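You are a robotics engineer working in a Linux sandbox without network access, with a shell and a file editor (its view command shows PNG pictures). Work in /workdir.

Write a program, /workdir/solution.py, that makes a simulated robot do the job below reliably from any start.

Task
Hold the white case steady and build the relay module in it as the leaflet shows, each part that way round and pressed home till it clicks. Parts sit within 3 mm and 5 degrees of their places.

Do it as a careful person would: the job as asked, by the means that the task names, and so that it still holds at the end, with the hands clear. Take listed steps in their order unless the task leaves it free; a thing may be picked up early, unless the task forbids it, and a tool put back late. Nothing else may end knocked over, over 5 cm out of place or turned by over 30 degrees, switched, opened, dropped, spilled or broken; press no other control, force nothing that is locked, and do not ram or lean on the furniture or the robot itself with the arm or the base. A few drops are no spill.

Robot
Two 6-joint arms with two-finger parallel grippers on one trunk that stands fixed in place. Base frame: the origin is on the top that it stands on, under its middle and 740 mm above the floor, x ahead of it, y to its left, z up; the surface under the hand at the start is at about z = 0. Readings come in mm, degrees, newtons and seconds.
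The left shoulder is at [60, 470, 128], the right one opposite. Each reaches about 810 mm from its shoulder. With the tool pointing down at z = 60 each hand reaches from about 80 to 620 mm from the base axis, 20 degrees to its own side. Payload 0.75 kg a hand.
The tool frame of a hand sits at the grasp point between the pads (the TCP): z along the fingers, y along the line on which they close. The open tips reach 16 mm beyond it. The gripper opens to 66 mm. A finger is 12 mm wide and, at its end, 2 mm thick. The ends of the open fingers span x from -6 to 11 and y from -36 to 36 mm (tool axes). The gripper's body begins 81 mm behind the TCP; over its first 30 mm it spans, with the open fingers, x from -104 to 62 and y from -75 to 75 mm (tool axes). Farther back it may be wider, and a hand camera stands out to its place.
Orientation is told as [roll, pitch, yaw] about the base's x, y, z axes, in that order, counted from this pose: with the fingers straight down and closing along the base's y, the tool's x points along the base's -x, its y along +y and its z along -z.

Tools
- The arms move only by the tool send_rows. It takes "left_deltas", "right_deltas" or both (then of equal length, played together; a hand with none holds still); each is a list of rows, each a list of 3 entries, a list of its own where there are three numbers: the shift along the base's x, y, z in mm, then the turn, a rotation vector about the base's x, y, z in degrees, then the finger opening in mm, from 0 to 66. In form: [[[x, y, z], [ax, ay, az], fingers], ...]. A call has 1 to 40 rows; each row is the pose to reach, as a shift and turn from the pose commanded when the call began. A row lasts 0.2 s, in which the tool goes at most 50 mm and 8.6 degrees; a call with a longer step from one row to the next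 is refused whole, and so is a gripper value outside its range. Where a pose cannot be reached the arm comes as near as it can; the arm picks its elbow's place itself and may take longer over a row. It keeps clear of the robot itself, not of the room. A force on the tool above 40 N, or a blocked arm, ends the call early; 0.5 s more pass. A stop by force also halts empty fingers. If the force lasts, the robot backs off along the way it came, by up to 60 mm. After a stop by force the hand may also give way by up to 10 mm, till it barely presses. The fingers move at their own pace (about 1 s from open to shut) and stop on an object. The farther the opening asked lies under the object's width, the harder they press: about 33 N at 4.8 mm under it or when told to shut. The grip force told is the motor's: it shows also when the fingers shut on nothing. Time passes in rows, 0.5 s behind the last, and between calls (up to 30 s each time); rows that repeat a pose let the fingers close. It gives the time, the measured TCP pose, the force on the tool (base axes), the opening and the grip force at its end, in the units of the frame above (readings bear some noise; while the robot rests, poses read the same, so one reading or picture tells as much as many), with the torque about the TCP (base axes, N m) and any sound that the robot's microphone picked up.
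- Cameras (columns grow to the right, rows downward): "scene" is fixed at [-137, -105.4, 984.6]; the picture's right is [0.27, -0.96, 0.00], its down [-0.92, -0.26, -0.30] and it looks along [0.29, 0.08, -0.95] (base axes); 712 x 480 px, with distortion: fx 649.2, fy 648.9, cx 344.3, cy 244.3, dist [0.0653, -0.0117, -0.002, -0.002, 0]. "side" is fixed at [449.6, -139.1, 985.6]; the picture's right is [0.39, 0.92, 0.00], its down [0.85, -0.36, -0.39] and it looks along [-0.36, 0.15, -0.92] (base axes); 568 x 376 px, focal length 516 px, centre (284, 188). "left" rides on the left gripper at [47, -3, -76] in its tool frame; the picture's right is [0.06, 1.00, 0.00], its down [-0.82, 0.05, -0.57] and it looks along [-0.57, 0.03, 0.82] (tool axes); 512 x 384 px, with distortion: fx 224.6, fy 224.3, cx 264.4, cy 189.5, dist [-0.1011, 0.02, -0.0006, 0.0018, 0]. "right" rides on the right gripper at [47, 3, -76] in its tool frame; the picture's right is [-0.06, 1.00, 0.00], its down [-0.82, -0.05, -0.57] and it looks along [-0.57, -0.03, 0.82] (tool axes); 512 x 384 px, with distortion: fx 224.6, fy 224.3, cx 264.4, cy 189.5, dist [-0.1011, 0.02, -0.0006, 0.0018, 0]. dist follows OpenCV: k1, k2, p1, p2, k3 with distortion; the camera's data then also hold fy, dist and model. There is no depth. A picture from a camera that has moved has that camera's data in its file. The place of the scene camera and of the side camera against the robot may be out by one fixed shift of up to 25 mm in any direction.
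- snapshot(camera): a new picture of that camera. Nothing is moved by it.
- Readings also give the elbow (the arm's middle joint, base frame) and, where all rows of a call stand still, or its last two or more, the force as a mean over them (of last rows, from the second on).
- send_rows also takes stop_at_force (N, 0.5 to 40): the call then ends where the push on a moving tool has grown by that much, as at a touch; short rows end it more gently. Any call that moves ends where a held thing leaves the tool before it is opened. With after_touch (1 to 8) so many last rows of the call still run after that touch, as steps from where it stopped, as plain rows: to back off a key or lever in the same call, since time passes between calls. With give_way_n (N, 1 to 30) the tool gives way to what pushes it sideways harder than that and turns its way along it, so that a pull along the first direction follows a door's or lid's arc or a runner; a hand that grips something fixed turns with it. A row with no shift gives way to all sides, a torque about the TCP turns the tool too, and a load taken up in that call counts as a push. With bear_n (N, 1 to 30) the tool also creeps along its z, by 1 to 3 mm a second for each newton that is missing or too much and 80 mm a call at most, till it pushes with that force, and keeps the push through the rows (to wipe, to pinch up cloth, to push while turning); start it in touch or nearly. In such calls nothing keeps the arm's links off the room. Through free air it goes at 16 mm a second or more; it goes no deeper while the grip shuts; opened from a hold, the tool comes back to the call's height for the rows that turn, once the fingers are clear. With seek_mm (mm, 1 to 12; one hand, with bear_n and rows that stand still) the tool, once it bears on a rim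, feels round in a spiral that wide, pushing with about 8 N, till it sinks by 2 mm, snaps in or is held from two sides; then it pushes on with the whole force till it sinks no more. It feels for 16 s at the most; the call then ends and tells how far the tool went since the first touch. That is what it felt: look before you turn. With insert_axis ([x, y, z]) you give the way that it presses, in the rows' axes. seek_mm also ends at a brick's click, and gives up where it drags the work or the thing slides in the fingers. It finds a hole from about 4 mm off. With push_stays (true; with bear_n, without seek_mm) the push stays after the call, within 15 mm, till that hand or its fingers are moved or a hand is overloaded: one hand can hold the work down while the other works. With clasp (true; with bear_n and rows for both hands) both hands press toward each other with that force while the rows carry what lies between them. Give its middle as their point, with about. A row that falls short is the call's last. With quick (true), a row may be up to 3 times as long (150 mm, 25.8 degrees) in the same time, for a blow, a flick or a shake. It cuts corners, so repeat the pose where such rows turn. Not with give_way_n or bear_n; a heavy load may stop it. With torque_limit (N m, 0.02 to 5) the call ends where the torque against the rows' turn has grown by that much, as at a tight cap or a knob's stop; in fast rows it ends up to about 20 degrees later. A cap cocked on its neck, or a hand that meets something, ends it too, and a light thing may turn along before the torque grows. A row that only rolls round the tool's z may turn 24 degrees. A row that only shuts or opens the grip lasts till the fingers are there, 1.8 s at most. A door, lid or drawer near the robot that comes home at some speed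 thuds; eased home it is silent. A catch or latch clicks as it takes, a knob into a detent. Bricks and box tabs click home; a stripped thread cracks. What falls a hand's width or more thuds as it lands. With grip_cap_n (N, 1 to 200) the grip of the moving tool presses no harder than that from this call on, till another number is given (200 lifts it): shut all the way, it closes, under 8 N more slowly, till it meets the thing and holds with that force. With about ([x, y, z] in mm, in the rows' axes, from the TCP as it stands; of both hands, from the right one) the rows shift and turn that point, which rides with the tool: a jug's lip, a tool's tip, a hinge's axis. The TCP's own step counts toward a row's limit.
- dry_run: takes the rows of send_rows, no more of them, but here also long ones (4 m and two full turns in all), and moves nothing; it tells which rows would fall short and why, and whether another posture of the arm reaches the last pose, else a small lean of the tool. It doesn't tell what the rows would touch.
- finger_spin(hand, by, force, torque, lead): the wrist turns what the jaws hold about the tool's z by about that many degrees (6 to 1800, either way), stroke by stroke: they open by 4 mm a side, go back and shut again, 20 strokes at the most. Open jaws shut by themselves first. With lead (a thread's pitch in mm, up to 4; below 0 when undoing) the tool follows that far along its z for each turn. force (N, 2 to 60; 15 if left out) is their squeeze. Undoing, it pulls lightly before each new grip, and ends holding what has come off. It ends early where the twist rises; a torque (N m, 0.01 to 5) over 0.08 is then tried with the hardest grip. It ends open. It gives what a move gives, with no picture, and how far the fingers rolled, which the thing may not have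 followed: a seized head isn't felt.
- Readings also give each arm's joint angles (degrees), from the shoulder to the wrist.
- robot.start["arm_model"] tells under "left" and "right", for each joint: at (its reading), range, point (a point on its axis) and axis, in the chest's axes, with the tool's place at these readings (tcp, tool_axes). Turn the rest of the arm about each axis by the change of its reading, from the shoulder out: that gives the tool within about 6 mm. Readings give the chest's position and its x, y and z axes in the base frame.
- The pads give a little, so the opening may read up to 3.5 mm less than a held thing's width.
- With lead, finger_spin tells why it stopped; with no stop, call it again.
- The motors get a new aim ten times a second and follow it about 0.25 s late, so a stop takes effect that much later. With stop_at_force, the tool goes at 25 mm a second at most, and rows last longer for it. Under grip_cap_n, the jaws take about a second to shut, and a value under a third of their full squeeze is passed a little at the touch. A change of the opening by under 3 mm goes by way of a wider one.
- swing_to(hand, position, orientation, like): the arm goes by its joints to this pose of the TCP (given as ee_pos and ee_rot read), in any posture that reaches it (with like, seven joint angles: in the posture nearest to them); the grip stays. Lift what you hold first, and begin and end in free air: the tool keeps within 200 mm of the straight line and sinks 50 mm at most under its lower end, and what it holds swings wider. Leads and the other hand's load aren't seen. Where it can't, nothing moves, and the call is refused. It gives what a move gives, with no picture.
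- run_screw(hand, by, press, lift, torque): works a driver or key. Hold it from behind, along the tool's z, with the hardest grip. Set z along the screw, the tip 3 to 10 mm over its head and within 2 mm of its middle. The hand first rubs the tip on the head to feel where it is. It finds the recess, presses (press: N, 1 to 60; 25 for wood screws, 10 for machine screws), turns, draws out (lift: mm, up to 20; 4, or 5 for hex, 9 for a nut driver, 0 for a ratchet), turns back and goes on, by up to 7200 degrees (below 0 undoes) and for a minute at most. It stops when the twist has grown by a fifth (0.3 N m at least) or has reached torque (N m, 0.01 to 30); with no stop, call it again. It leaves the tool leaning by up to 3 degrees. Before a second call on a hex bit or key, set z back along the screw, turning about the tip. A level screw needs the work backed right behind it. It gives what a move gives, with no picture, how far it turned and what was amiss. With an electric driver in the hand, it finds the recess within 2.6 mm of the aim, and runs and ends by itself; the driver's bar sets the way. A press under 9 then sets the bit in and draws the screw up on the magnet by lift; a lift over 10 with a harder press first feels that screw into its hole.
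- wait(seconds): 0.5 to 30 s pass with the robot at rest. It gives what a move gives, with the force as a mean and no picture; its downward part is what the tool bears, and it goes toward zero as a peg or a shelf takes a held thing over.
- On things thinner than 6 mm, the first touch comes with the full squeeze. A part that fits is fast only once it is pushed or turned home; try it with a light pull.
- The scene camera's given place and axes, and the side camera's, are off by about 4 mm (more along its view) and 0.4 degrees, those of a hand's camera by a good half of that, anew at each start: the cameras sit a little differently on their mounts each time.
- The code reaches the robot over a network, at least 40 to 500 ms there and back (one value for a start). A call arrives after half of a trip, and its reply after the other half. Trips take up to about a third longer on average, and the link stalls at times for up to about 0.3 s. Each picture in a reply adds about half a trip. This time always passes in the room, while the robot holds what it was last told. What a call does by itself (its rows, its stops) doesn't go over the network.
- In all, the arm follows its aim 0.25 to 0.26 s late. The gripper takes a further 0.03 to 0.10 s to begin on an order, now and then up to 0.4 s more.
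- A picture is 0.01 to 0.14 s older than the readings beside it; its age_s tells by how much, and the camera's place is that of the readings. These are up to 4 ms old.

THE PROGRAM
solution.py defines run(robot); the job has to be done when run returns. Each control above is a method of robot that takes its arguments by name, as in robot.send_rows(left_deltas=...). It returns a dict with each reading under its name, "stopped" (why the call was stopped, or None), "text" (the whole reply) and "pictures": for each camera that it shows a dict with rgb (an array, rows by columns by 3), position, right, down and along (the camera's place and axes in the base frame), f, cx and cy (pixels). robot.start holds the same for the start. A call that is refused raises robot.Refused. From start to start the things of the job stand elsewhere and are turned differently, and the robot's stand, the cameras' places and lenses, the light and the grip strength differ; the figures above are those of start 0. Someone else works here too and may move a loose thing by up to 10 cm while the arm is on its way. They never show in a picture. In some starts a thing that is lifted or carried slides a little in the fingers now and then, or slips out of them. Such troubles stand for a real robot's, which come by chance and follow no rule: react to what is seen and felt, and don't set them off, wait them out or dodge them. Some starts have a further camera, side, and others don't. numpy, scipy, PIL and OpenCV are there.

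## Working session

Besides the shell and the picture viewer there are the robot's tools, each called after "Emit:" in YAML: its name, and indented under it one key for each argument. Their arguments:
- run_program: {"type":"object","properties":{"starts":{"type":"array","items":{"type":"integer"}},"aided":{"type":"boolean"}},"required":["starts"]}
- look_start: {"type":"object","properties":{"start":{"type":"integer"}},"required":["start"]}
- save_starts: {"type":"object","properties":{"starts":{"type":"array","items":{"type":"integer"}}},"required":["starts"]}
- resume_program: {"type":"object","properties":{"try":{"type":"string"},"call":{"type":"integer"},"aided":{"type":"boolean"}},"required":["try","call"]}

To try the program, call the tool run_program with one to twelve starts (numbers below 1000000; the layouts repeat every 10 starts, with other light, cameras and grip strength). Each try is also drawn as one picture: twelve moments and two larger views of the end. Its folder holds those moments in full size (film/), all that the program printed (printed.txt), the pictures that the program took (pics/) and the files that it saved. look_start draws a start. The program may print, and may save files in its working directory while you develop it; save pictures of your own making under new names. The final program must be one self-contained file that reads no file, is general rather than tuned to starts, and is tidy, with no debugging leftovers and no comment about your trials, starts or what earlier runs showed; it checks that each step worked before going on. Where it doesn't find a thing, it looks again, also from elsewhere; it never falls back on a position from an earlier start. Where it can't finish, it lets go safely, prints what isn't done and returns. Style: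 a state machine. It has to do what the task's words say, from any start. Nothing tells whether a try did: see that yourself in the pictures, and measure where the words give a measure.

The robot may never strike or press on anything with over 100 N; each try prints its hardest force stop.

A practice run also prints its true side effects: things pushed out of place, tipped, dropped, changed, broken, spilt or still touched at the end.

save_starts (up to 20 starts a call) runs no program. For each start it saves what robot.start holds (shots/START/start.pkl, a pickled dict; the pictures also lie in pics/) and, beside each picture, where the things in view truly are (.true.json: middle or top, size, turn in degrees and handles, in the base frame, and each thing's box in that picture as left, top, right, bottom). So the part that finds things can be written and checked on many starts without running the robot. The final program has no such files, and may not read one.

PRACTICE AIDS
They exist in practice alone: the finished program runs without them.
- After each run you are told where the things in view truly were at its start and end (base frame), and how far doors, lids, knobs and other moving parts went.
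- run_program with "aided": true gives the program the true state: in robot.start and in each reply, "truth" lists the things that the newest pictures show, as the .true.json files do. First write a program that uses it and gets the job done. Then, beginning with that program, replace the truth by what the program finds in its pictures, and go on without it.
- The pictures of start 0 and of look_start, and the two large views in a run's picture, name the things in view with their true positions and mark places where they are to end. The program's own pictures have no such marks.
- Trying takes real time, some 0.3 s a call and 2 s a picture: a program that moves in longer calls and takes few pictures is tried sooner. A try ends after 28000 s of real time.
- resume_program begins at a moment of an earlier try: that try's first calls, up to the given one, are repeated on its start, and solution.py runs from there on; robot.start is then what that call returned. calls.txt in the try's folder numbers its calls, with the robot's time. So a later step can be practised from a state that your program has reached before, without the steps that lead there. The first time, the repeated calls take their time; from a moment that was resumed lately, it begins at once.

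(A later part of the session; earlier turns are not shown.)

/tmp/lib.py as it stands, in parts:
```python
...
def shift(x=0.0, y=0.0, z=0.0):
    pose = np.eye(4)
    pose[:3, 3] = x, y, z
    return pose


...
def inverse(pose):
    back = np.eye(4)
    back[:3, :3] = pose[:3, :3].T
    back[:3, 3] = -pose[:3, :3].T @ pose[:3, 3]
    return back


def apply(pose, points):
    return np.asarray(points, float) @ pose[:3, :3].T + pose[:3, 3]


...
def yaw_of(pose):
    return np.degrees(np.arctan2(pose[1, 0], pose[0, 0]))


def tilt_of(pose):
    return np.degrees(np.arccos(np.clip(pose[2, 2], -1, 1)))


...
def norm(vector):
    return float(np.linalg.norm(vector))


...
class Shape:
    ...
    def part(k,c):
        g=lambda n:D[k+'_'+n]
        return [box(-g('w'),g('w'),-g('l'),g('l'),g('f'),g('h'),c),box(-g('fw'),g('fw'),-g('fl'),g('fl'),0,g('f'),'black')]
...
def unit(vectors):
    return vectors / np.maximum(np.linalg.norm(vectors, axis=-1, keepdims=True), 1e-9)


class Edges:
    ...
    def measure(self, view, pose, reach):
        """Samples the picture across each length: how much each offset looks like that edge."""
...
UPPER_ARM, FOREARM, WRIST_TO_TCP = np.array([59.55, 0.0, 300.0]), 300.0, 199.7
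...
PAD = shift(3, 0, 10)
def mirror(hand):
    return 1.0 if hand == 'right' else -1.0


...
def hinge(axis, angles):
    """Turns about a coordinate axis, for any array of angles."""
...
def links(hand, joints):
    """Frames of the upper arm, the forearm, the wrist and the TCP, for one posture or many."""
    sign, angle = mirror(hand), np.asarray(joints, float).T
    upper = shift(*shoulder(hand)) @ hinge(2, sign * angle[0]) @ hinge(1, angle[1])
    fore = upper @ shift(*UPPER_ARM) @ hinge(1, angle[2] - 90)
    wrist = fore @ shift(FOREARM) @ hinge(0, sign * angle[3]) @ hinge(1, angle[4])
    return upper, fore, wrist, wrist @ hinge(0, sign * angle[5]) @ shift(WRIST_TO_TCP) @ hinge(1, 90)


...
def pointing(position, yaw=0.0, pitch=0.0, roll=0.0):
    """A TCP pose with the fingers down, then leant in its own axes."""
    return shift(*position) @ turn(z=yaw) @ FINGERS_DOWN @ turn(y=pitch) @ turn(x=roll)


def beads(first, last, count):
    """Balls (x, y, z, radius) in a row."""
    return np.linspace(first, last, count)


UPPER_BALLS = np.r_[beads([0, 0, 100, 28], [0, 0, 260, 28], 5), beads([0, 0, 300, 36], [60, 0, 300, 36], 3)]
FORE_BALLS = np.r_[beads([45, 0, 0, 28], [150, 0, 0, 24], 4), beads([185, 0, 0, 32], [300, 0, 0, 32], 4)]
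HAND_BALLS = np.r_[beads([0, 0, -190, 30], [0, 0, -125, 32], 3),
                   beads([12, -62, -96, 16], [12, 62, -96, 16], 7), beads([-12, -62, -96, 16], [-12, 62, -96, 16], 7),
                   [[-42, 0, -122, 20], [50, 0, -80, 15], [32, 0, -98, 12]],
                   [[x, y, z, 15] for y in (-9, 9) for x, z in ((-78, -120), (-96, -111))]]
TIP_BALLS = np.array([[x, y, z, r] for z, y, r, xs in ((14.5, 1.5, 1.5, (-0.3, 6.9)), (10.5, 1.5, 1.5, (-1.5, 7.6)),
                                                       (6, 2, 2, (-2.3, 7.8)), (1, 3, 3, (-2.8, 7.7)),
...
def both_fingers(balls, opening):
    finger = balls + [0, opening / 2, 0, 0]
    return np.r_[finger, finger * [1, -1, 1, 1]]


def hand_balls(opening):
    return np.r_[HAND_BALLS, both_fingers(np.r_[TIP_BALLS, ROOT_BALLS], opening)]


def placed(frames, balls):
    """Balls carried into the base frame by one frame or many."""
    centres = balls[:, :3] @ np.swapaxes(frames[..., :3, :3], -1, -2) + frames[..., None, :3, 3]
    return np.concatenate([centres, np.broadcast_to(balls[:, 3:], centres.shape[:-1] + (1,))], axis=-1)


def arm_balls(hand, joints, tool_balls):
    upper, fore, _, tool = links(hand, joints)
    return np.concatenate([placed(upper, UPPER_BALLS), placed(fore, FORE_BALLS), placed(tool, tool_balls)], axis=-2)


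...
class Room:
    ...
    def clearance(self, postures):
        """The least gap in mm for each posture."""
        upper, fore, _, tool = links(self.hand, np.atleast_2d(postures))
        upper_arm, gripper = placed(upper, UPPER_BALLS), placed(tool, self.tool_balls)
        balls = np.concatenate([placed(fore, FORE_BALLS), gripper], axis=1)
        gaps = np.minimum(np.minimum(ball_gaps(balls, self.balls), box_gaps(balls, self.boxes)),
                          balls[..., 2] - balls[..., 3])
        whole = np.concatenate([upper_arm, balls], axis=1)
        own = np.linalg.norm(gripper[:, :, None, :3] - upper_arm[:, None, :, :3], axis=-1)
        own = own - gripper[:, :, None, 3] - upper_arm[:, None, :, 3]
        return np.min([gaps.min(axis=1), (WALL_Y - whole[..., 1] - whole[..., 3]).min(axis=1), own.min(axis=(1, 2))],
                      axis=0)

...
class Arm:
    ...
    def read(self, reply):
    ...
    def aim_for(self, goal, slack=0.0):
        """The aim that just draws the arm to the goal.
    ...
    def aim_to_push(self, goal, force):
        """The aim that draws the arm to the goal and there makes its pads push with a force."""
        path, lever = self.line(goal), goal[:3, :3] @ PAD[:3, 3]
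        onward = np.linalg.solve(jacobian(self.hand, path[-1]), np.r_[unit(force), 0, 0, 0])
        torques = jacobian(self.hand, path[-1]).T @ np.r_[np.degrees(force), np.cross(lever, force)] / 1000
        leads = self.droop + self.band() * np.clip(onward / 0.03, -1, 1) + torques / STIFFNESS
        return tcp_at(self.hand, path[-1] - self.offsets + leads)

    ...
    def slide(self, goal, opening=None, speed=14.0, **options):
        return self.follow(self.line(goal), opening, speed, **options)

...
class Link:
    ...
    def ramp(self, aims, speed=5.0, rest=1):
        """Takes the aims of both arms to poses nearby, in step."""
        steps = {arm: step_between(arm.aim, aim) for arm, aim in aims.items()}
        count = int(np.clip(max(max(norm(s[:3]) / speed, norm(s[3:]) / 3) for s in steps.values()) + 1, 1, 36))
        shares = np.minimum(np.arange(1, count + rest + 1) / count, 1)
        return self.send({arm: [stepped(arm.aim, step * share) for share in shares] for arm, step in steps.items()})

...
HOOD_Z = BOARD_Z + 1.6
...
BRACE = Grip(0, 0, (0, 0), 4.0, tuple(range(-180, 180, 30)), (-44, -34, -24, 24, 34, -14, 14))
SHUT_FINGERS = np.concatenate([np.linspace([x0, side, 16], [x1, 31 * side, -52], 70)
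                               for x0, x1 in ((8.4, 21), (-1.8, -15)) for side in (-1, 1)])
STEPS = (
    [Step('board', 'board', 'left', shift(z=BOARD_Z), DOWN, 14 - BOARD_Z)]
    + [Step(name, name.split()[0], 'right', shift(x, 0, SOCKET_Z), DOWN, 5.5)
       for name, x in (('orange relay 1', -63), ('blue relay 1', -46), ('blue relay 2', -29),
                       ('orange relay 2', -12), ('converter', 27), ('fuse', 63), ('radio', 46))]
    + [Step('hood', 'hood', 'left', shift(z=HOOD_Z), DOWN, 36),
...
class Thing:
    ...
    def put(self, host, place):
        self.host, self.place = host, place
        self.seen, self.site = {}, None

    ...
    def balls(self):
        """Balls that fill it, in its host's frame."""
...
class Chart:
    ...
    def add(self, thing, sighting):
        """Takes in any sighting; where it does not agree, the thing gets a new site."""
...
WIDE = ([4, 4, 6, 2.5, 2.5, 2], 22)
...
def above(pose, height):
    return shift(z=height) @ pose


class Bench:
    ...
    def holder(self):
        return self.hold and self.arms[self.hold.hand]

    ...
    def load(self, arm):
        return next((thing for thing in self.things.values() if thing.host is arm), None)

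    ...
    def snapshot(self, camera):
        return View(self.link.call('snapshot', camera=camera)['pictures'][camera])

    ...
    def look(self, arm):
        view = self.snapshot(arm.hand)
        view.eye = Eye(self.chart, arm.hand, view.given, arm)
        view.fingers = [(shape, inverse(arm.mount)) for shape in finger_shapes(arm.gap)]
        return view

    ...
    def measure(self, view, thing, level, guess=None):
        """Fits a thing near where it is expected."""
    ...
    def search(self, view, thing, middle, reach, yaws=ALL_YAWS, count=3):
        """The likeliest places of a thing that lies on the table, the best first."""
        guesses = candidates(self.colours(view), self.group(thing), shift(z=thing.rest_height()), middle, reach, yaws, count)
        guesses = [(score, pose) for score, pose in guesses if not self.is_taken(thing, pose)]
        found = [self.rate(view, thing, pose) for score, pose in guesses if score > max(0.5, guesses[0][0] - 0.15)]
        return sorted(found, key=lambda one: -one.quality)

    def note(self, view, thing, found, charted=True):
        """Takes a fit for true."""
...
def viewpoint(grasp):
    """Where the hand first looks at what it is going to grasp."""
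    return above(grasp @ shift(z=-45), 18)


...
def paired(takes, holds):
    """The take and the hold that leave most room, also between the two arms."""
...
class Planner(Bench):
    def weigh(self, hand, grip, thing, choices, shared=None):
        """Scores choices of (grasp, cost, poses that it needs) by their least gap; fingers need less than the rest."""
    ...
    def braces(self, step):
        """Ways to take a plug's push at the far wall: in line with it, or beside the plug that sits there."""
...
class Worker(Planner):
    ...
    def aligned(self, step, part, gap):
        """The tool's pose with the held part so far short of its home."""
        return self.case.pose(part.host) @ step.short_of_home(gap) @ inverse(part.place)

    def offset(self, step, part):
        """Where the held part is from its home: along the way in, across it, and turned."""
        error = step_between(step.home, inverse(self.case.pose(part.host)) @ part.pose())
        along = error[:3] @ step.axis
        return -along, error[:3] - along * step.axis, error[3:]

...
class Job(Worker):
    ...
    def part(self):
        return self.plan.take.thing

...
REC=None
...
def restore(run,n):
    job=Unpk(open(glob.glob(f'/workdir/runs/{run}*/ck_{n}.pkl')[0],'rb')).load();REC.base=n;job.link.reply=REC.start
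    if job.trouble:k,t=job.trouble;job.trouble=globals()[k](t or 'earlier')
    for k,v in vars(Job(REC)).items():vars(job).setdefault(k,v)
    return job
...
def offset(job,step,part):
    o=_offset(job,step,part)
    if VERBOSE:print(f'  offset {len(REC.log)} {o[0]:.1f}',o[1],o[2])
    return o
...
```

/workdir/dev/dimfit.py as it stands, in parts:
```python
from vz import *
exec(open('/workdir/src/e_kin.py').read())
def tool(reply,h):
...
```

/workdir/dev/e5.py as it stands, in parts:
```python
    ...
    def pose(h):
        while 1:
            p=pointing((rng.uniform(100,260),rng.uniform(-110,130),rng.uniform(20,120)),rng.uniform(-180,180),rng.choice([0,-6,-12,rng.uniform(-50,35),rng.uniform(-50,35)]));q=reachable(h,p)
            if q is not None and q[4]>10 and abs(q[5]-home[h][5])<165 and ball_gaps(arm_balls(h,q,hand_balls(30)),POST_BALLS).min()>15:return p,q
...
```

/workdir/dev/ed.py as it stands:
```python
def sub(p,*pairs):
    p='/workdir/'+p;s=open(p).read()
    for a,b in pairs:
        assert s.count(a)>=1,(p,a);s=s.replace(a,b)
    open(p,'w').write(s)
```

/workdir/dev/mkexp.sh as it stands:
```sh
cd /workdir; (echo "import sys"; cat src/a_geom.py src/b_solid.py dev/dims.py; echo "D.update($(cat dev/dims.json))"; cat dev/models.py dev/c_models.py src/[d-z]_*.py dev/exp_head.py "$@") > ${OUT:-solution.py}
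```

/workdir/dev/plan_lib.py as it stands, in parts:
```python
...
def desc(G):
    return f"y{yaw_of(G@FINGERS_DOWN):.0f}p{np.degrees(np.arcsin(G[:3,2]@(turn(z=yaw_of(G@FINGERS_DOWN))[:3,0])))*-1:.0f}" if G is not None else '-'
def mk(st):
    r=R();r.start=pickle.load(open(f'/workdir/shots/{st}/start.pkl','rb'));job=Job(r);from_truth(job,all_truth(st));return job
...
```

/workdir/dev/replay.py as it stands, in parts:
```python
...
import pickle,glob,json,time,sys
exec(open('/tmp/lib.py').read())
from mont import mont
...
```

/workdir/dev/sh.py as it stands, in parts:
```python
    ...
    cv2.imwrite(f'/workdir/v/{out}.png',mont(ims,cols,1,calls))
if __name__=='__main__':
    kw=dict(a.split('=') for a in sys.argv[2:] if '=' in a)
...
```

```bash
cd /workdir/dev; cat > probe_fit.py <<'E'
exec(open('/tmp/lib.py').read())
import re,collections
out=[x for f in glob.glob('/workdir/runs/02[89]*/probe.pkl') for x in pickle.load(open(f,'rb'))]
free,hit=[],[];kinds=collections.Counter()
for hand,qs,qw,text in out:
    m=re.search(r'\(row (\d+): ([^;]*);',text);kinds[m and re.sub(r'\d','',m[2])]+=1
    pair=lambda q:(qs,q) if hand=='left' else (q,qs)
    if not m:free+= [pair(q) for q in qw[-1:]];continue
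    k=int(m[1])-6
    if 'other arm' not in m[2] or k<1:continue
    hit.append(pair(qw[k]));free+=[pair(q) for q in qw[max(0,k-1):k]]
print(kinds,len(free),len(hit))
P=np.array(hit+free);y=np.r_[np.ones(len(hit)),-np.ones(len(free))]
def frames(h,q):
    u,f,w,t=links(h,q);return np.stack([u,f,f@shift(300)@hinge(0,mirror(h)*q[:,3]),w,t],axis=1)
FL,FR=frames('left',P[:,0]),frames('right',P[:,1])
def gaps(fr,B,sym):
    """B: n x 4; sym: mirrored twin"""
    idx=np.r_[np.arange(len(B)),np.flatnonzero(sym)];sg=np.r_[np.ones(len(B)),-np.ones(sym.sum())]
    C=B[idx].copy();C[:,1]*=sg;f=fr[idx]
    a=np.einsum('snij,nj->sni',FL[:,f,:3,:3],C[:,:3])+FL[:,f,:3,3];b=np.einsum('snij,nj->sni',FR[:,f,:3,:3],C[:,:3])+FR[:,f,:3,3]
    d=np.sqrt(np.maximum((a*a).sum(2)[:,:,None]+(b*b).sum(2)[:,None]-2*a@b.transpose(0,2,1),0))-C[:,3,None]-C[:,3]
    i,j=np.unravel_index(d.reshape(len(d),-1).argmin(1),d.shape[1:]);s=np.arange(len(d));u=unit(a[s,i]-b[s,j])
    gi=np.c_[np.einsum('sij,si->sj',FL[s,f[i],:3,:3],u),-np.ones(len(s))];gj=np.c_[np.einsum('sij,si->sj',FR[s,f[j],:3,:3],-u),-np.ones(len(s))]
    gi[:,1]*=sg[i];gj[:,1]*=sg[j]
    return d[s,i,j],idx[i],idx[j],gi,gj
if __name__=='__main__':
    L=[(0,b) for b in beads([0,0,180,28],[0,0,260,28],3)]+[(0,b) for b in beads([0,0,300,36],[60,0,300,36],3)]+[(1,b) for b in beads([45,0,0,28],[185,0,0,28],5)]
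    L+=[(2,[x,12,z,22]) for x in(-75,-40,-5) for z in(-10,10)]+[(3,[x,10,z,22]) for x in(15,45) for z in(-10,10)]
    L+=[(4,b) for b in [[12,14,-125,20],[-12,14,-125,20],[0,12,-100,18],[0,38,-96,15],[0,62,-96,14],[-42,8,-122,16],[50,8,-80,14],[32,8,-98,12],[-78,9,-120,15],[-96,9,-111,15],[-60,0,-125,12],[0,37,-55,17],[0,29,-33,12],[0,23,-12,8],[0,17,8,4]]]
    fr=np.array([k for k,b in L]);B0=np.array([b for k,b in L],float);B=B0.copy();sym=B0[:,1]!=0;m=np.zeros_like(B);v=m.copy()
    for it in range(260):
        g,i,j,gi,gj=gaps(fr,B,sym)
        w=np.where(y>0,np.clip((g+1)/3,0,1)*2,-np.clip((1-g)/3,0,1))
        G=np.zeros_like(B);np.add.at(G,i,w[:,None]*gi);np.add.at(G,j,w[:,None]*gj);G+=(B-B0)*.05;G[~sym,1]=0
        m=.8*m+.2*G;v=.95*v+.05*G*G;B-=(.7 if it<180 else .2)*m/(np.sqrt(v)+.5);B[:,3]=np.maximum(B[:,3],3)
        if it%60==0 or it==259:print(it,'hit',np.percentile(g[y>0],[50,90,99,100]),'free',np.percentile(g[y<0],[0,1,10]))
    for k in range(len(B)):print(fr[k],B0[k],B[k],((i==k)|(j==k))[y>0].sum())
    pickle.dump((fr,B,sym),open('/tmp/balls.pkl','wb'))
E
time python probe_fit.py
```

```text
Counter({'the arm would meet the other arm': 2208, None: 990, 'joint  at its end ( is at the shoulder)': 255, "the arm would meet the robot's body": 102}) 3192 2202Traceback (most recent call last):
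  File "/workdir/dev/probe_fit.py", line 33, in <module>
    g,i,j,gi,gj=gaps(fr,B,sym)
                ~~~~^^^^^^^^^^
  File "/workdir/dev/probe_fit.py", line 21, in gaps
    a=np.einsum('snij,nj->sni',FL[:,f,:3,:3],C[:,:3])+FL[:,f,:3,3];b=np.einsum('snij,nj->sni',FR[:,f,:3,:3],C[:,:3])+FR[:,f,:3,3]
      ~~~~~~~~~~~~~~~~~~~~~~~~~~~~~~~~~~~~~~~~~~~~~~~^~~~~~~~~~~~~
ValueError: operands could not be broadcast together with shapes (5394,60,3) (60,5394,3) 

real	0m0.738s
user	0m0.793s
sys	0m0.107s
```

```bash
cd /workdir/dev; sed -i 's/+FL\[:,f,:3,3\]/+FL[:,f][...,:3,3]/; s/+FR\[:,f,:3,3\]/+FR[:,f][...,:3,3]/' probe_fit.py; time python probe_fit.py
```

```text
Counter({'the arm would meet the other arm': 2208, None: 990, 'joint  at its end ( is at the shoulder)': 255, "the arm would meet the robot's body": 102}) 3192 2202
0 hit [-1.3  7.9 15.1 32.8] free [-31.7 -25.  -18.3]
60 hit [-2.6  3.   9.4 27.7] free [-23.1  -8.6  -3.9]
120 hit [-2.8  1.5  6.7 27.5] free [-18.6  -7.3  -2.9]
180 hit [-2.6  1.6  6.9 27.7] free [-18.2  -7.3  -2.8]
240 hit [-2.5  1.7  7.  27.9] free [-18.2  -7.2  -2.7]
259 hit [-2.5  1.6  7.  27.8] free [-18.2  -7.1  -2.7]
0 [  0.   0. 180.  28.] [  0.   0. 180.  28.] 0
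0 [  0.   0. 220.  28.] [  0.   0. 220.  28.] 0
0 [  0.   0. 260.  28.] [  0.   0. 260.  28.] 0
0 [  0.   0. 300.  36.] [  0.   0. 300.  36.] 0
0 [ 30.   0. 300.  36.] [ 30.   0. 300.  36.] 0
0 [ 60.   0. 300.  36.] [ 60.   0. 300.  36.] 0
1 [45.  0.  0. 28.] [45.  0.  0. 28.] 0
1 [80.  0.  0. 28.] [80.  0.  0. 28.] 0
1 [115.   0.   0.  28.] [115.   0.   0.  28.] 0
1 [150.   0.   0.  28.] [150.   0.   0.  28.] 0
1 [185.   0.   0.  28.] [185.8   0.    1.4  32.7] 1
2 [-75.  12. -10.  22.] [-69.   21.9 -10.   28.4] 20
2 [-75.  12.  10.  22.] [-75.7  26.6   7.8  26.7] 17
2 [-40.  12. -10.  22.] [-41.5  11.1 -25.5  20.5] 9
2 [-40.  12.  10.  22.] [-36.4   8.6  12.7  19.1] 10
2 [ -5.  12. -10.  22.] [ 7.9 19.3  0.4 13.7] 153
2 [-5. 12. 10. 22.] [-5.  10.2  7.2 22.2] 136
3 [ 15.  10. -10.  22.] [ 8.9 10.4 -3.3 23. ] 64
3 [15. 10. 10. 22.] [37.  10.2 10.9 25.3] 818
3 [ 45.  10. -10.  22.] [ 41.8   7.1 -18.9  19.1] 16
3 [45. 10. 10. 22.] [58.5 11.  16.3 21.9] 844
4 [  12.   14. -125.   20.] [  11.2    5.4 -139.4   20. ] 45
4 [ -12.   14. -125.   20.] [ -16.3   14.7 -133.5   14.2] 33
4 [   0.   12. -100.   18.] [  -8.3    3.6 -115.7    3. ] 2
4 [  0.  38. -96.  15.] [  19.5   32.9 -123.3    3. ] 61
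4 [  0.  62. -96.  14.] [-17.9  72.4 -89.5   5. ] 426
4 [ -42.    8. -122.   16.] [ -30.5    3.2 -130.9    3. ] 3
4 [ 50.   8. -80.  14.] [ 57.7   5.9 -86.4   3. ] 125
4 [ 32.   8. -98.  12.] [ 15.3  71.  -87.5   4.9] 315
4 [ -78.    9. -120.   15.] [ -74.4    0.1 -134.4    3. ] 12
4 [ -96.    9. -111.   15.] [-101.6   15.6 -112.1    9.9] 1047
4 [ -60.    0. -125.   12.] [ -74.3    0.  -134.3    3. ] 0
4 [  0.  37. -55.  17.] [ 26.3  56.7 -47.9   3. ] 56
4 [  0.  29. -33.  12.] [  3.4  27.7 -17.2   6.2] 42
4 [  0.  23. -12.   8.] [ 1.3 33.1 11.6  7.7] 55
4 [ 0. 17.  8.  4.] [-3.9 12.9 33.7  3.9] 15
real	1m27.330s
user	1m4.384s
sys	0m22.957s
```

```bash
cd /workdir/dev; cat plan_lib.py plan_test.py; cat models.py c_models.py; cat dims.json
```

```text
import pickle,glob,json,time,sys
exec(open('/tmp/lib.py').read())
def all_truth(st):
    T={}
    for f in glob.glob(f'/workdir/shots/{st}/pics/*.true.json')+glob.glob(f'/workdir/shots/{st+10}/pics/*.true.json'):
        for t in json.load(open(f))['things']:
            if not any(u['name']==t['name'] and norm(np.subtract(u['centre'],t['centre']))<8 for u in T.values()):T[len(T)]=t
    return list(T.values())
class R:pass
def desc(G):
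    return f"y{yaw_of(G@FINGERS_DOWN):.0f}p{np.degrees(np.arcsin(G[:3,2]@(turn(z=yaw_of(G@FINGERS_DOWN))[:3,0])))*-1:.0f}" if G is not None else '-'
def mk(st):
    r=R();r.start=pickle.load(open(f'/workdir/shots/{st}/start.pkl','rb'));job=Job(r);from_truth(job,all_truth(st));return job
def plan_all(job,first=10,last=14):
    out=[];sc=[]
    for k,step in enumerate(STEPS[:last]):
        if k<first:job.things[step.name].put(job.case,step.home);continue
        parts=[job.things[step.name]] if step.name in job.things else [t for t in job.plugs if t.host is None]
        takes=sorted([o for p in parts for o in job.takes(step,p)],key=lambda o:-o.score);holds=job.holds(step)
        P=job.paired(takes,holds);sc.append(P.score)
        if P.take:out.append(f"{P.score:.0f}({P.take.score:.0f},{P.hold.score:.0f},{ball_gaps(P.take.balls,P.hold.balls).min():.0f}) {desc(P.take.grasp)} H{desc(P.hold.grasp)}@{P.hold.grasp[0,3]-step.home[0,3]:.0f}")
        else:out.append(f'none({len(takes)},{len(holds)})')
        (P.take.thing if P.take else parts[0]).put(job.case,step.home)
    return sc,' | '.join(out)
exec(open('plan_lib.py').read())
for st in eval(sys.argv[1]):
    job=mk(st);out=[];t0=time.time();job.berth=job.case.pose().copy()
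    while len(job.done)<14:
        try:s=Job.__dict__['on_choose'].__closure__[0].cell_contents(job)
        except Trouble as t:out.append(str(t));break
        if s is State.MAKE_ROOM:out.append(f'ROOM{step_between(job.berth,job.target[0])[[0,1,5]].round()} {job.target[1].hand} {job.target[1].score:.0f}');job.case.place=job.target[0];job.hold=None
        elif s is State.RELAY:out.append(f'RELAY{to_twist(job.target[0])[[0,1,5]].round()} {job.target[1].score:.0f}');job.target[1].thing.place=job.target[0];job.hold=None
        else:
            P=job.plan;out.append(f'{job.step.name[:3]} {P.score:.0f}'+('' if P.hold is job.hold else 'H'));job.hold=P.hold;job.part.put(job.case,job.step.home);job.done.append(1);job.rearranged=0
    print(st,' '.join(out),f'{time.time()-t0:.0f}s',flush=True)
def pocket_block(x0,x1,hy,z0,z1,zf,pockets,colour,floor=None):
    out=[];x=x0
    for cx,w,l in pockets:
        out+=[box(x,cx-w,-hy,hy,z0,z1,colour),box(cx-w,cx+w,l,hy,z0,z1,colour),box(cx-w,cx+w,-hy,-l,z0,z1,colour),box(cx-w,cx+w,-l,l,0.1,zf,floor or colour)];x=cx+w
    return out+[box(x,x1,-hy,hy,z0,z1,colour)]
def pieces(name,D):
    class d:pass
    d.__dict__;d=type('d',(),D)
    if name=='board':
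        X,Y,c,t=d.pcb_x,d.pcb_y,d.cham,d.pcb_t
        P=[prism([(-X,-Y),(X,-Y),(X,Y),(-X+c,Y),(-X,Y-c)],0,t,'pcb')]
        P+=pocket_block(d.sl0,d.sl1,d.sl_y,t,d.s_z,d.p_z,[(d.rp0+k*d.rpp,d.rp_w,d.rp_l) for k in range(4)],'socket')
        P+=pocket_block(d.sr0,d.sr1,d.sr_y,t,d.s_z,d.p_z,[(d.c_x,d.c_w,d.c_l),(d.r_x,d.r_w,d.r_l),(d.f_x,d.f_w,d.f_l)],'socket')
        P+=[box(d.hs_x-d.hs_c,d.hs_x+d.hs_c,-d.hs_y,d.hs_y,t,d.hs_z,'fins')]
        for y in np.linspace(-d.hs_y+d.fin/2,d.hs_y-d.fin/2,8):P+=[box(d.hs_x-d.hs_w,d.hs_x+d.hs_w,y-d.fin/2,y+d.fin/2,t,d.hs_z,'fins')]
        for x in (d.h_x0,d.h_x1):
            for s in (-1,1):
                P+=[box(x-d.h_w,x+d.h_w,s*d.h_y0,s*d.hp_y,t,d.h_z,'header'),
                    box(x-d.h_w,x+d.h_w,s*d.hp_y,s*d.h_y1,d.hp_z1,d.h_z,'header'),box(x-d.h_w,x+d.h_w,s*d.hp_y,s*d.h_y1,t,d.hp_z0,'header'),
                    box(x-d.h_w,x-d.hp_w,s*d.hp_y,s*d.h_y1,d.hp_z0,d.hp_z1,'header'),box(x+d.h_w,x+d.hp_w,s*d.hp_y,s*d.h_y1,d.hp_z0,d.hp_z1,'header')]
        return P
    if name=='case':
        X,Y,x,y=d.case_x,d.case_y,d.in_x,d.in_y
        P=[box(-x,x,-y,y,0,d.floor,'white'),box(-d.rib_x,d.rib_x,-d.rib_y,d.rib_y,d.floor,d.rib_z,'white')]
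        for s in(-1,1):
            P+=[box(-X,X,s*y,s*Y,0,14,'white'),box(s*x,s*X,-y,y,0,14,'white'),box(s*X,s*d.ear_x,-d.ear_y,d.ear_y,0,14,'white'),dot(s*d.hole_x,0,d.hole_r,14,'hole'),box(-d.led_x,d.led_x,s*d.led_y0,s*d.led_y1,d.floor,d.rib_z,'white')]
        return P+[prism([(-x,y),(-x,y-d.key),(-x+d.key,y)],d.floor,14,'key')]
    if name=='hood':
        X,Y,Z=d.hood_x,d.hood_y,d.hood_z
        P=pocket_block(-X,X,Y,0,Z,d.wz,[((d.w0+d.w1)/2,(d.w1-d.w0)/2,d.wy)],'hood')
        return P+[patch(d.b0,d.b1,-Y+.1,Y-.1,Z,'band')]+[patch(d.v0,d.v1,d.vy+k*d.vp-d.vw,d.vy+k*d.vp+d.vw,Z,'ink') for k in range(6)]
    if name[:3]=='tip':return pieces('fingers',{**D,'gap':float(name[3:])})[::2]
    if name=='roots':return pieces('fingers',D)[1::2]
    if name=='fingers':
        P=[]
        for s in(-1,1):
            g=d.gap/2+d.f_y0
            R=lambda r:[(x,s*(g+y),z) for x,y,z in r]
            P+=[loft(R([(d.fa_x,0,d.fa_z),(d.fb_x,0,d.fb_z),(d.fb_x,d.f_t,d.fb_z),(d.fa_x,d.f_t,d.fa_z)]),R([(d.fd_x,d.fd_y,-52),(d.fc_x,d.fc_y,-52),(-15,d.fe_y,-52),(d.fe_x,d.fe_y,-52)]),'finger')]
            P+=[loft(*[R([(x,y,z) for x,z in[(-25,-50),(18,-40),(27,-48),(29,-60),(20,-80),(-25,-80)]]) for y in(6,45)],'finger')]
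        return P
    if name=='leaflet':return [loft([(-210,-96,0),(210,-96,0),(210,45,265),(-210,45,265)],[(-210,-94,0),(210,-94,0),(210,47,265),(-210,47,265)],'white')]
    if name=='tray':return [box(-d.tray_x,d.tray_x,-d.tray_y,d.tray_y,0,d.tray_z,'tray')]
    def part(k,c):
        g=lambda n:D[k+'_'+n]
        return [box(-g('w'),g('w'),-g('l'),g('l'),g('f'),g('h'),c),box(-g('fw'),g('fw'),-g('fl'),g('fl'),0,g('f'),'black')]
    if name in('orange','blue'):return part('rel',name)
    if name=='fuse':return part('fus','yellow')
    if name=='converter':return part('con','silver')+[patch(-d.con_lw,d.con_lw,-d.con_ll,d.con_ll,d.con_h,'label')]
    if name=='radio':return part('rad','red')+[patch(-d.rad_lw,d.rad_lw,d.rad_l0,d.rad_l1,d.rad_h,'label'),dot(0,d.rad_d,d.rad_r,d.rad_h+.5,'gold')]
    if name=='display':
        return [box(-d.dis_x,d.dis_x,-d.dis_y,d.dis_y,d.dis_f,d.dis_h,'black'),box(-d.dis_fx,d.dis_fx,-d.dis_fy,d.dis_fy,0,d.dis_f,'black'),patch(-d.sc_x,d.sc_x,d.sc_y0,d.sc_y1,d.dis_h,'screen')]+[dot(k*d.bt_x,d.bt_y,d.bt_r,d.dis_h+.5,'label') for k in(-1,0,1)]
    if name=='plug':
        return [box(-d.pl_w,d.pl_w,d.pl_b,d.pl_m,0,d.pl_h,'plug'),box(-d.pl_nw,d.pl_nw,d.pl_m,d.pl_n,d.pl_z0,d.pl_z1,'plug')]+[dot(k*d.pl_sp,d.pl_sy,d.pl_sr,d.pl_h,'screw') for k in(-1.5,-.5,.5,1.5)]+[box(k*d.pl_sp-d.pl_hw,k*d.pl_sp+d.pl_hw,d.pl_b-.05,d.pl_b,d.pl_h0,d.pl_h1,'hole') for k in(-1.5,-.5,.5,1.5)]
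def layout(name,D):
    d=type('d',(),D)
    if name=='kit':
        return [('tray',shift())]+[(c,shift(d.t_r0+k*d.t_rp,d.t_ry,d.t_z)) for k,c in enumerate(('orange','blue','blue','orange'))]+[(n,shift(x,d.t_my,d.t_z)) for n,x in(('radio',d.t_rad),('converter',d.t_con),('fuse',d.t_fus),('display',d.t_dis))]
    if name[:4]=='unit':
        seq=[('orange',-63),('blue',-46),('blue',-29),('orange',-12),('converter',27),('fuse',63),('radio',46)]
        L=[('case',shift()),('board',shift(z=d.b_z))]+[(n,shift(x,0,d.so_z)) for n,x in seq]+[('hood',shift(z=d.ho_z)),('display',shift(d.di_x,d.di_y,d.di_z))]
        L+=[('plug',upright(x,s*d.pg_y,d.pg_z,90+90*s)) for s in(-1,1) for x in(-36,36)]
        return L[:int(name[4:])+1]
    return [(name,shift())]
SHAPES={k:Shape(pieces(k,D),5 if k in('board','case','hood','tray') else 3.5) for k in 'case board hood tray orange blue converter radio fuse display plug leaflet'.split()}
def finger_shapes(gap):
    P=pieces('fingers',{**D,'gap':gap});return Shape(P[::2]),Shape(P[1::2])
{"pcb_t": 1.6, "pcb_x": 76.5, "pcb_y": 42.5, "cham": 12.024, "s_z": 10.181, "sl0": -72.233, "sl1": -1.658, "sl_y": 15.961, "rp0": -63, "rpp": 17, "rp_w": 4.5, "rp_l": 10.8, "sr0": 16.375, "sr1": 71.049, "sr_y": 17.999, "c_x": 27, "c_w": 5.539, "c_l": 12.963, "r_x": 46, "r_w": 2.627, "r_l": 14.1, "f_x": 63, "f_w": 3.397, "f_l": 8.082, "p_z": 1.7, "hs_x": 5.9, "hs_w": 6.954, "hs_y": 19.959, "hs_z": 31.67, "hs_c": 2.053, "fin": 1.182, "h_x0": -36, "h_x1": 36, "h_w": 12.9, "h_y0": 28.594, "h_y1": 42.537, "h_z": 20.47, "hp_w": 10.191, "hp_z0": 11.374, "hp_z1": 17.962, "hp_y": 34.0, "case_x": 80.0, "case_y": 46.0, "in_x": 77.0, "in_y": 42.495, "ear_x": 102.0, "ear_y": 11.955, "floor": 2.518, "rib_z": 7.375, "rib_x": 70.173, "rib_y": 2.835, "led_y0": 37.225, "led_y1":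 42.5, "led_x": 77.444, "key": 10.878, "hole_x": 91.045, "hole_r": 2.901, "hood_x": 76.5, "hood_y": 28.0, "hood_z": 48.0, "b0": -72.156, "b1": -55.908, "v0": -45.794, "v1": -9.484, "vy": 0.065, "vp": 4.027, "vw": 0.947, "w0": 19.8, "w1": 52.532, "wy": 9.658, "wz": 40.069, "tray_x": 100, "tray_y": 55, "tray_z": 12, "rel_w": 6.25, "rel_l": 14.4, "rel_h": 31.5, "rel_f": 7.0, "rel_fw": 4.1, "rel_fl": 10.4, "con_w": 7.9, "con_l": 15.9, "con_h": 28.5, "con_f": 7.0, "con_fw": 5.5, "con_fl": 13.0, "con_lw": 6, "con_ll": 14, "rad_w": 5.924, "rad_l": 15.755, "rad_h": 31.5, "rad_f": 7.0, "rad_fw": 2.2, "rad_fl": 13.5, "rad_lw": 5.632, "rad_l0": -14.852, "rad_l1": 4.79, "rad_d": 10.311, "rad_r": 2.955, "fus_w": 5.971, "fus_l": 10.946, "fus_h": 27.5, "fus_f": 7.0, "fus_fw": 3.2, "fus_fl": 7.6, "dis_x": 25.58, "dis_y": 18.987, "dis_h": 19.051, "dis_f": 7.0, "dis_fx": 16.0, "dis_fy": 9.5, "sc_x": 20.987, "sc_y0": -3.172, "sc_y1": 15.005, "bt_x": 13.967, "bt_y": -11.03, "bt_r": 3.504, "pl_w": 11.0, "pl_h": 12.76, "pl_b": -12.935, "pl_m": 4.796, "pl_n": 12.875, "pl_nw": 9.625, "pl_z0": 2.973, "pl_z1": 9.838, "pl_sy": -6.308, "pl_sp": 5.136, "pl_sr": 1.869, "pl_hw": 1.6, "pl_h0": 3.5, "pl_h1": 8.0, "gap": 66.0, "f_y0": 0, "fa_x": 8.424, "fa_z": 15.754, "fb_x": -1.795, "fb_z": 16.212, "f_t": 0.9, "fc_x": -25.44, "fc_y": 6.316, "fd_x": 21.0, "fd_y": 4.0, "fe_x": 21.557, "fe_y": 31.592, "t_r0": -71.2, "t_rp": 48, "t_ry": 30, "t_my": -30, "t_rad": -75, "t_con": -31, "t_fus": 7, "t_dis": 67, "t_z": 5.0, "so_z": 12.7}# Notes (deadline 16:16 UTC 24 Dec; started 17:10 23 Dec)
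```

```bash
cd /workdir/dev; cat ed.py; python - <<'E'
from ed import sub
sub('src/e_kin.py',
("""    fore = upper @ shift(*UPPER_ARM) @ hinge(1, angle[2] - 90)
    wrist = fore @ shift(FOREARM) @ hinge(0, sign * angle[3]) @ hinge(1, angle[4])
""","""    fore = upper @ shift(*UPPER_ARM) @ hinge(1, angle[2] - 90) @ hinge(0, sign * angle[3])
    wrist = fore @ shift(FOREARM) @ hinge(1, angle[4])
"""),
("""FORE_BALLS = np.r_[beads([45, 0, 0, 28], [150, 0, 0, 24], 4), beads([185, 0, 0, 32], [300, 0, 0, 32], 4)]
HAND_BALLS = np.r_[beads([0, 0, -190, 30], [0, 0, -125, 32], 3),
                   beads([12, -62, -96, 16], [12, 62, -96, 16], 7), beads([-12, -62, -96, 16], [-12, 62, -96, 16], 7),
                   [[-42, 0, -122, 20], [50, 0, -80, 15], [32, 0, -98, 12]],
                   [[x, y, z, 15] for y in (-9, 9) for x, z in ((-78, -120), (-96, -111))]]
""","""FORE_BALLS = np.r_[beads([45, 0, 0, 28], [150, 0, 0, 26], 4), [[186, 0, 0, 33], [258, 0, -14, 32]],
                   twins([229, 23, -3, 31], [262, 9, 10, 22], [298, 11, 3, 24])]
WRIST_BALLS = twins([9, 10, -3, 23], [37, 10, 11, 26], [58, 11, 16, 23], [42, 7, -19, 20])
HAND_BALLS = np.r_[beads([10, -64, -94, 15], [10, 64, -94, 15], 7), beads([-11, -65, -94, 15], [-11, 65, -94, 15], 7),
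                   [[0, 0, -130, 32], [-42, 0, -122, 18], [50, 0, -81, 14], [32, 0, -98, 12]],
                   twins([-78, 7, -121, 14], [-98, 12, -112, 15])]
"""),
("""UPPER_BALLS =""","""def twins(*balls):
    \"\"\"Balls with their mirror images across y.\"\"\"
    return np.r_[np.array(balls, float), np.array(balls) * [1, -1, 1, 1]]


UPPER_BALLS ="""),
("""    finger = balls + [0, opening / 2, 0, 0]
    return np.r_[finger, finger * [1, -1, 1, 1]]
""","""    return twins(*balls + [0, opening / 2, 0, 0])
"""),
("""    upper, fore, _, tool = links(hand, joints)
    return np.concatenate([placed(upper, UPPER_BALLS), placed(fore, FORE_BALLS), placed(tool, tool_balls)], axis=-2)
""","""    groups = UPPER_BALLS, FORE_BALLS, WRIST_BALLS, tool_balls
    return np.concatenate([placed(frame, balls) for frame, balls in zip(links(hand, joints), groups)], axis=-2)
"""),
("""        upper, fore, _, tool = links(self.hand, np.atleast_2d(postures))
        upper_arm, gripper = placed(upper, UPPER_BALLS), placed(tool, self.tool_balls)
        balls = np.concatenate([placed(fore, FORE_BALLS), gripper], axis=1)
""","""        whole = arm_balls(self.hand, np.atleast_2d(postures), self.tool_balls)
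        upper_arm, balls = np.split(whole, [len(UPPER_BALLS)], axis=1)
        gripper = whole[:, -len(self.tool_balls):]
"""),
("""        whole = np.concatenate([upper_arm, balls], axis=1)
""",""))
E
OUT=/tmp/lib.py sh mkexp.sh; cat > /tmp/x.py <<'E'
exec(open('probe_fit.py').read().split('def frames')[0])
n=len(UPPER_BALLS)+len(FORE_BALLS)+len(WRIST_BALLS)
a,b=arm_balls('left',P[:,0],hand_balls(30)),arm_balls('right',P[:,1],hand_balls(30))
g=[];I=[]
for x,z in zip(a,b):
    d=np.linalg.norm(x[:,None,:3]-z[:,:3],axis=2)-x[:,None,3]-z[:,3];g.append(d.min());I.append(np.unravel_index(d.argmin(),d.shape))
g=np.array(g);I=np.array(I)-n
print(np.percentile(g[y>0],[1,10,50,90,99,99.7,100]))
for k in np.argsort(-g*(y>0))[:14]:print(g[k].round(1),I[k],P[k].round())
E
python - < /tmp/x.py
```

```text
def sub(p,*pairs):
    p='/workdir/'+p;s=open(p).read()
    for a,b in pairs:
        assert s.count(a)>=1,(p,a);s=s.replace(a,b)
    open(p,'w').write(s)
Counter({'the arm would meet the other arm': 2208, None: 990, 'joint  at its end ( is at the shoulder)': 255, "the arm would meet the robot's body": 102}) 3192 2202
[-26.9 -18.7  -6.3  -1.4   3.5   8.6  26.2]
26.2 [21 -3] [[  78.   27.   75.   -0.   78.   -7.]
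 [  88.    7.  120.  -16.   42. -129.]]
12.7 [50 -7] [[ 80.  16.  79.  -7.  83.  74.]
 [ 73.  23.  99.  23.  50. 104.]]
11.6 [-3 34] [[  63.   27.  103.   48.   58. -115.]
 [  65.   41.   44.   -0.   95.  -11.]]
11.5 [21 -3] [[  62.   15.   93.   -0.   72.  -43.]
 [  78.   34.   70.    3.   81. -148.]]
10.5 [-3 37] [[ 68.  46.  58.  12.  78.  79.]
 [ 68.   5.  96.   0.  79. 133.]]
9.6 [-7  7] [[ 75.  22. 101.  -7.  57.  91.]
 [ 73.  15.  97.  27.  59. -75.]]
8.8 [-7 37] [[ 74.  33.  84. -19.  76. 130.]
 [ 65.  18.  86.   0.  76.  75.]]
8.4 [-3 52] [[ 82.  36.  71. -10.  67.  57.]
 [ 88.  -3. 108.   1.  63.  -7.]]
7.9 [16 -2] [[  76.   22.   81.   -4.   87.  158.]
 [  83.   22.   95.   -3.   59. -145.]]
7.5 [-7  6] [[  77.   37.   74.   -0.   69. -141.]
 [  60.   17.   92.   12.   81.   48.]]
6.1 [-7  7] [[ 78.  39.  71.  -5.  74. 135.]
 [ 68.   4. 108.   6.  68. -85.]]
4.9 [-9  6] [[  69.   44.   60.   -0.   75. -155.]
 [  73.    7.   94.    0.   79.  152.]]
4.9 [18 -6] [[ 66.  31.  68.   6.  80. -80.]
 [ 67.  14.  93.  -2.  78. 161.]]
4.7 [13 -9] [[  72.   36.   57.    9.   95. -130.]
 [  83.   18.  108.    0.   54.   96.]]
```

```bash
cd /workdir/dev; cat > /tmp/x.py <<'E'
exec(open('plan_lib.py').read())
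def top_pose(x,y,yaw,pitch):
    tool=pointing((0,0,0),yaw,pitch);skin=apply(tool,SHUT_FINGERS);low=skin[skin[:,2].argmin()]
    return shift(x-low[0],y-low[1],HOOD_Z+48-low[2])@tool
def tops(job,step,spots):
    ch=[]
    for (x,y),yaw,(rank,pitch) in itertools.product(spots,range(-180,180,30),enumerate((-24,24,-34,34,-44,14,-14))):
        G=top_pose(x,y,yaw,pitch);p=job.case.pose()@G
        ch.append((G,.02*rank,[above(p,3),above(p,25),viewpoint(p)]))
    return job.weigh('left',BRACE,job.case,ch,1)
for st in range(10):
    job=mk(st)
    for step in STEPS[:10]:job.things[step.name].put(job.case,step.home)
    out=[];t0=time.time()
    for step in STEPS[10:]:
        takes=job.takes(step);P=paired(takes,job.braces(step));o=f'{P.score:.0f}/{takes[0].score if takes else 0:.0f}'
        for spots in ([(-65,0)],[(-40,0),(-40,18),(-40,-18)],[(-10,0),(-10,18),(-10,-18)]):
            P=paired(takes,tops(job,step,spots));o+=f' {P.score:.0f}'+(f'({desc(P.hold.grasp)})' if P.hold else '')
        out.append(o);[p for p in job.plugs if not p.host][0].put(job.case,step.home)
    print(st,' | '.join(out),f'{time.time()-t0:.0f}s',flush=True)
E
python - < /tmp/x.py
```

```text
0 4/13 6(y-30p-44) 1(y-90p-44) 1(y-120p-44) | 16/16 16(y-90p-24) 16(y-90p-24) 16(y90p24) | 3/16 6(y60p-44) 8(y-120p34) 0 | 11/16 16(y0p-24) 16(y-150p24) 15(y-150p34) 11s
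1 0/0 0 0 0 | 0/0 0 0 0 | 13/16 15(y60p-44) 13(y30p-44) 13(y-150p34) | 0/16 16(y0p-24) 16(y90p-24) 16(y-150p24) 11s
2 15/16 10(y-60p-44) 11(y-90p-44) 14(y60p34) | 16/16 16(y-90p-24) 16(y-90p-24) 16(y90p24) | 4/16 12(y30p-44) 9(y-150p34) 15(y-90p34) | 9/16 16(y0p-24) 16(y90p-24) 16(y-150p24) 11s
3 16/16 15(y-60p-44) 15(y90p34) 15(y90p34) | 16/16 16(y-60p-24) 16(y150p24) 15(y150p34) | 13/16 15(y60p-44) 15(y-90p34) 15(y-60p24) | 10/16 16(y0p-24) 16(y90p-24) 16(y-120p24) 11s
4 3/5 0(y-60p-44) 0(y-60p-44) 2(y60p34) | 16/16 16(y-90p-24) 16(y-90p-24) 16(y90p24) | 0/16 13(y-120p34) 7(y-150p34) 10(y-90p24) | 11/16 16(y0p-24) 16(y90p-24) 16(y-150p24) 10s
5 16/16 15(y-60p-44) 15(y90p34) 15(y90p34) | 0/4 4(y-180p24) 4(y150p24) 3(y-30p-44) | 13/16 15(y60p-44) 15(y-90p34) 16(y-30p24) | 7/16 16(y0p-24) 16(y90p-24) 16(y-120p24) 10s
6 15/16 9(y-30p-44) 8(y-90p-44) 10(y60p34) | 16/16 16(y-90p-24) 16(y-90p-24) 16(y90p24) | 7/16 6(y60p-44) 8(y-120p34) 1(y-90p24) | 12/16 16(y0p-24) 16(y90p-24) 16(y-120p24) 11s
7 16/16 15(y-60p-44) 15(y90p34) 15(y60p24) | 16/16 16(y-90p-24) 16(y-90p-24) 16(y90p24) | 13/16 15(y60p-44) 15(y-90p34) 15(y-30p24) | 12/16 16(y0p-24) 16(y90p-24) 16(y-120p24) 11s
8 14/16 8(y-30p-44) 5(y-90p-44) 6(y-90p-44) | 15/16 16(y-60p-24) 16(y150p24) 15(y150p34) | 13/16 15(y60p-44) 15(y-120p34) 15(y-60p24) | 9/16 16(y0p-24) 16(y90p-24) 16(y-150p24) 10s
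9 16/16 15(y-60p-44) 15(y120p34) 11(y90p24) | 9/9 9(y-90p-24) 9(y90p24) 8(y120p24) | 13/16 13(y-180p24) 15(y-90p34) 15(y-90p34) | 13/16 16(y0p-24) 16(y90p-24) 16(y-150p24) 11s
```

```bash
cd /workdir/dev; cat > e6.py <<'E'
def top_pose(x,y,z,yaw,pitch):
    tool=pointing((0,0,0),yaw,pitch);skin=apply(tool,SHUT_FINGERS);low=skin[skin[:,2].argmin()]
    return shift(x-low[0],y-low[1],z-low[2])@tool
def both(job,tag):
    L,R=job.arms['left'],job.arms['right'];o=[]
    for a in(L,R):
        v=job.look(a);f=job.measure(v,job.case,WIDE,job.case.pose(a));job.note(v,job.case,f,False)
        o.append(f'{a.hand} #{len(REC.log)} sup {f.support:.2f} case {f.seen[:3,3]} {yaw_of(f.seen):.1f} tilt {tilt_of(f.seen):.1f} tip {apply(inverse(f.seen)@a.pose,[3,0,16])} F {a.force}')
    print('>'+tag,' | '.join(o),'gap',job.offset(job.step,job.part)[:2],job.link.clicks,job.link.pops)
def main(r):
    job=restore('027_start22',512);step,part=job.step,job.part;arm,holder=part.host,job.holder
    both(job,'start');job.snapshot('side')
    goal, stand = job.aligned(step, part, 4.0), holder.pose
    line = unit((stand @ PAD - part.pose())[:3, 3] * [1, 1, 0])
    arm.slide(goal, speed=3, free=False);both(job,'slid')
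    for force in (1.5, 3):
        job.link.ramp({arm: arm.aim_to_push(goal, force * line), holder: holder.aim_to_push(stand, -force * line)});both(job,f'F{force}')
    job.snapshot('side')
    job.link.ramp({arm: arm.aim_for(arm.pose), holder: holder.aim_for(holder.pose)});both(job,'relaxed')
E
sh mkexp.sh dev/e6.py
```

```text
(no output)
```

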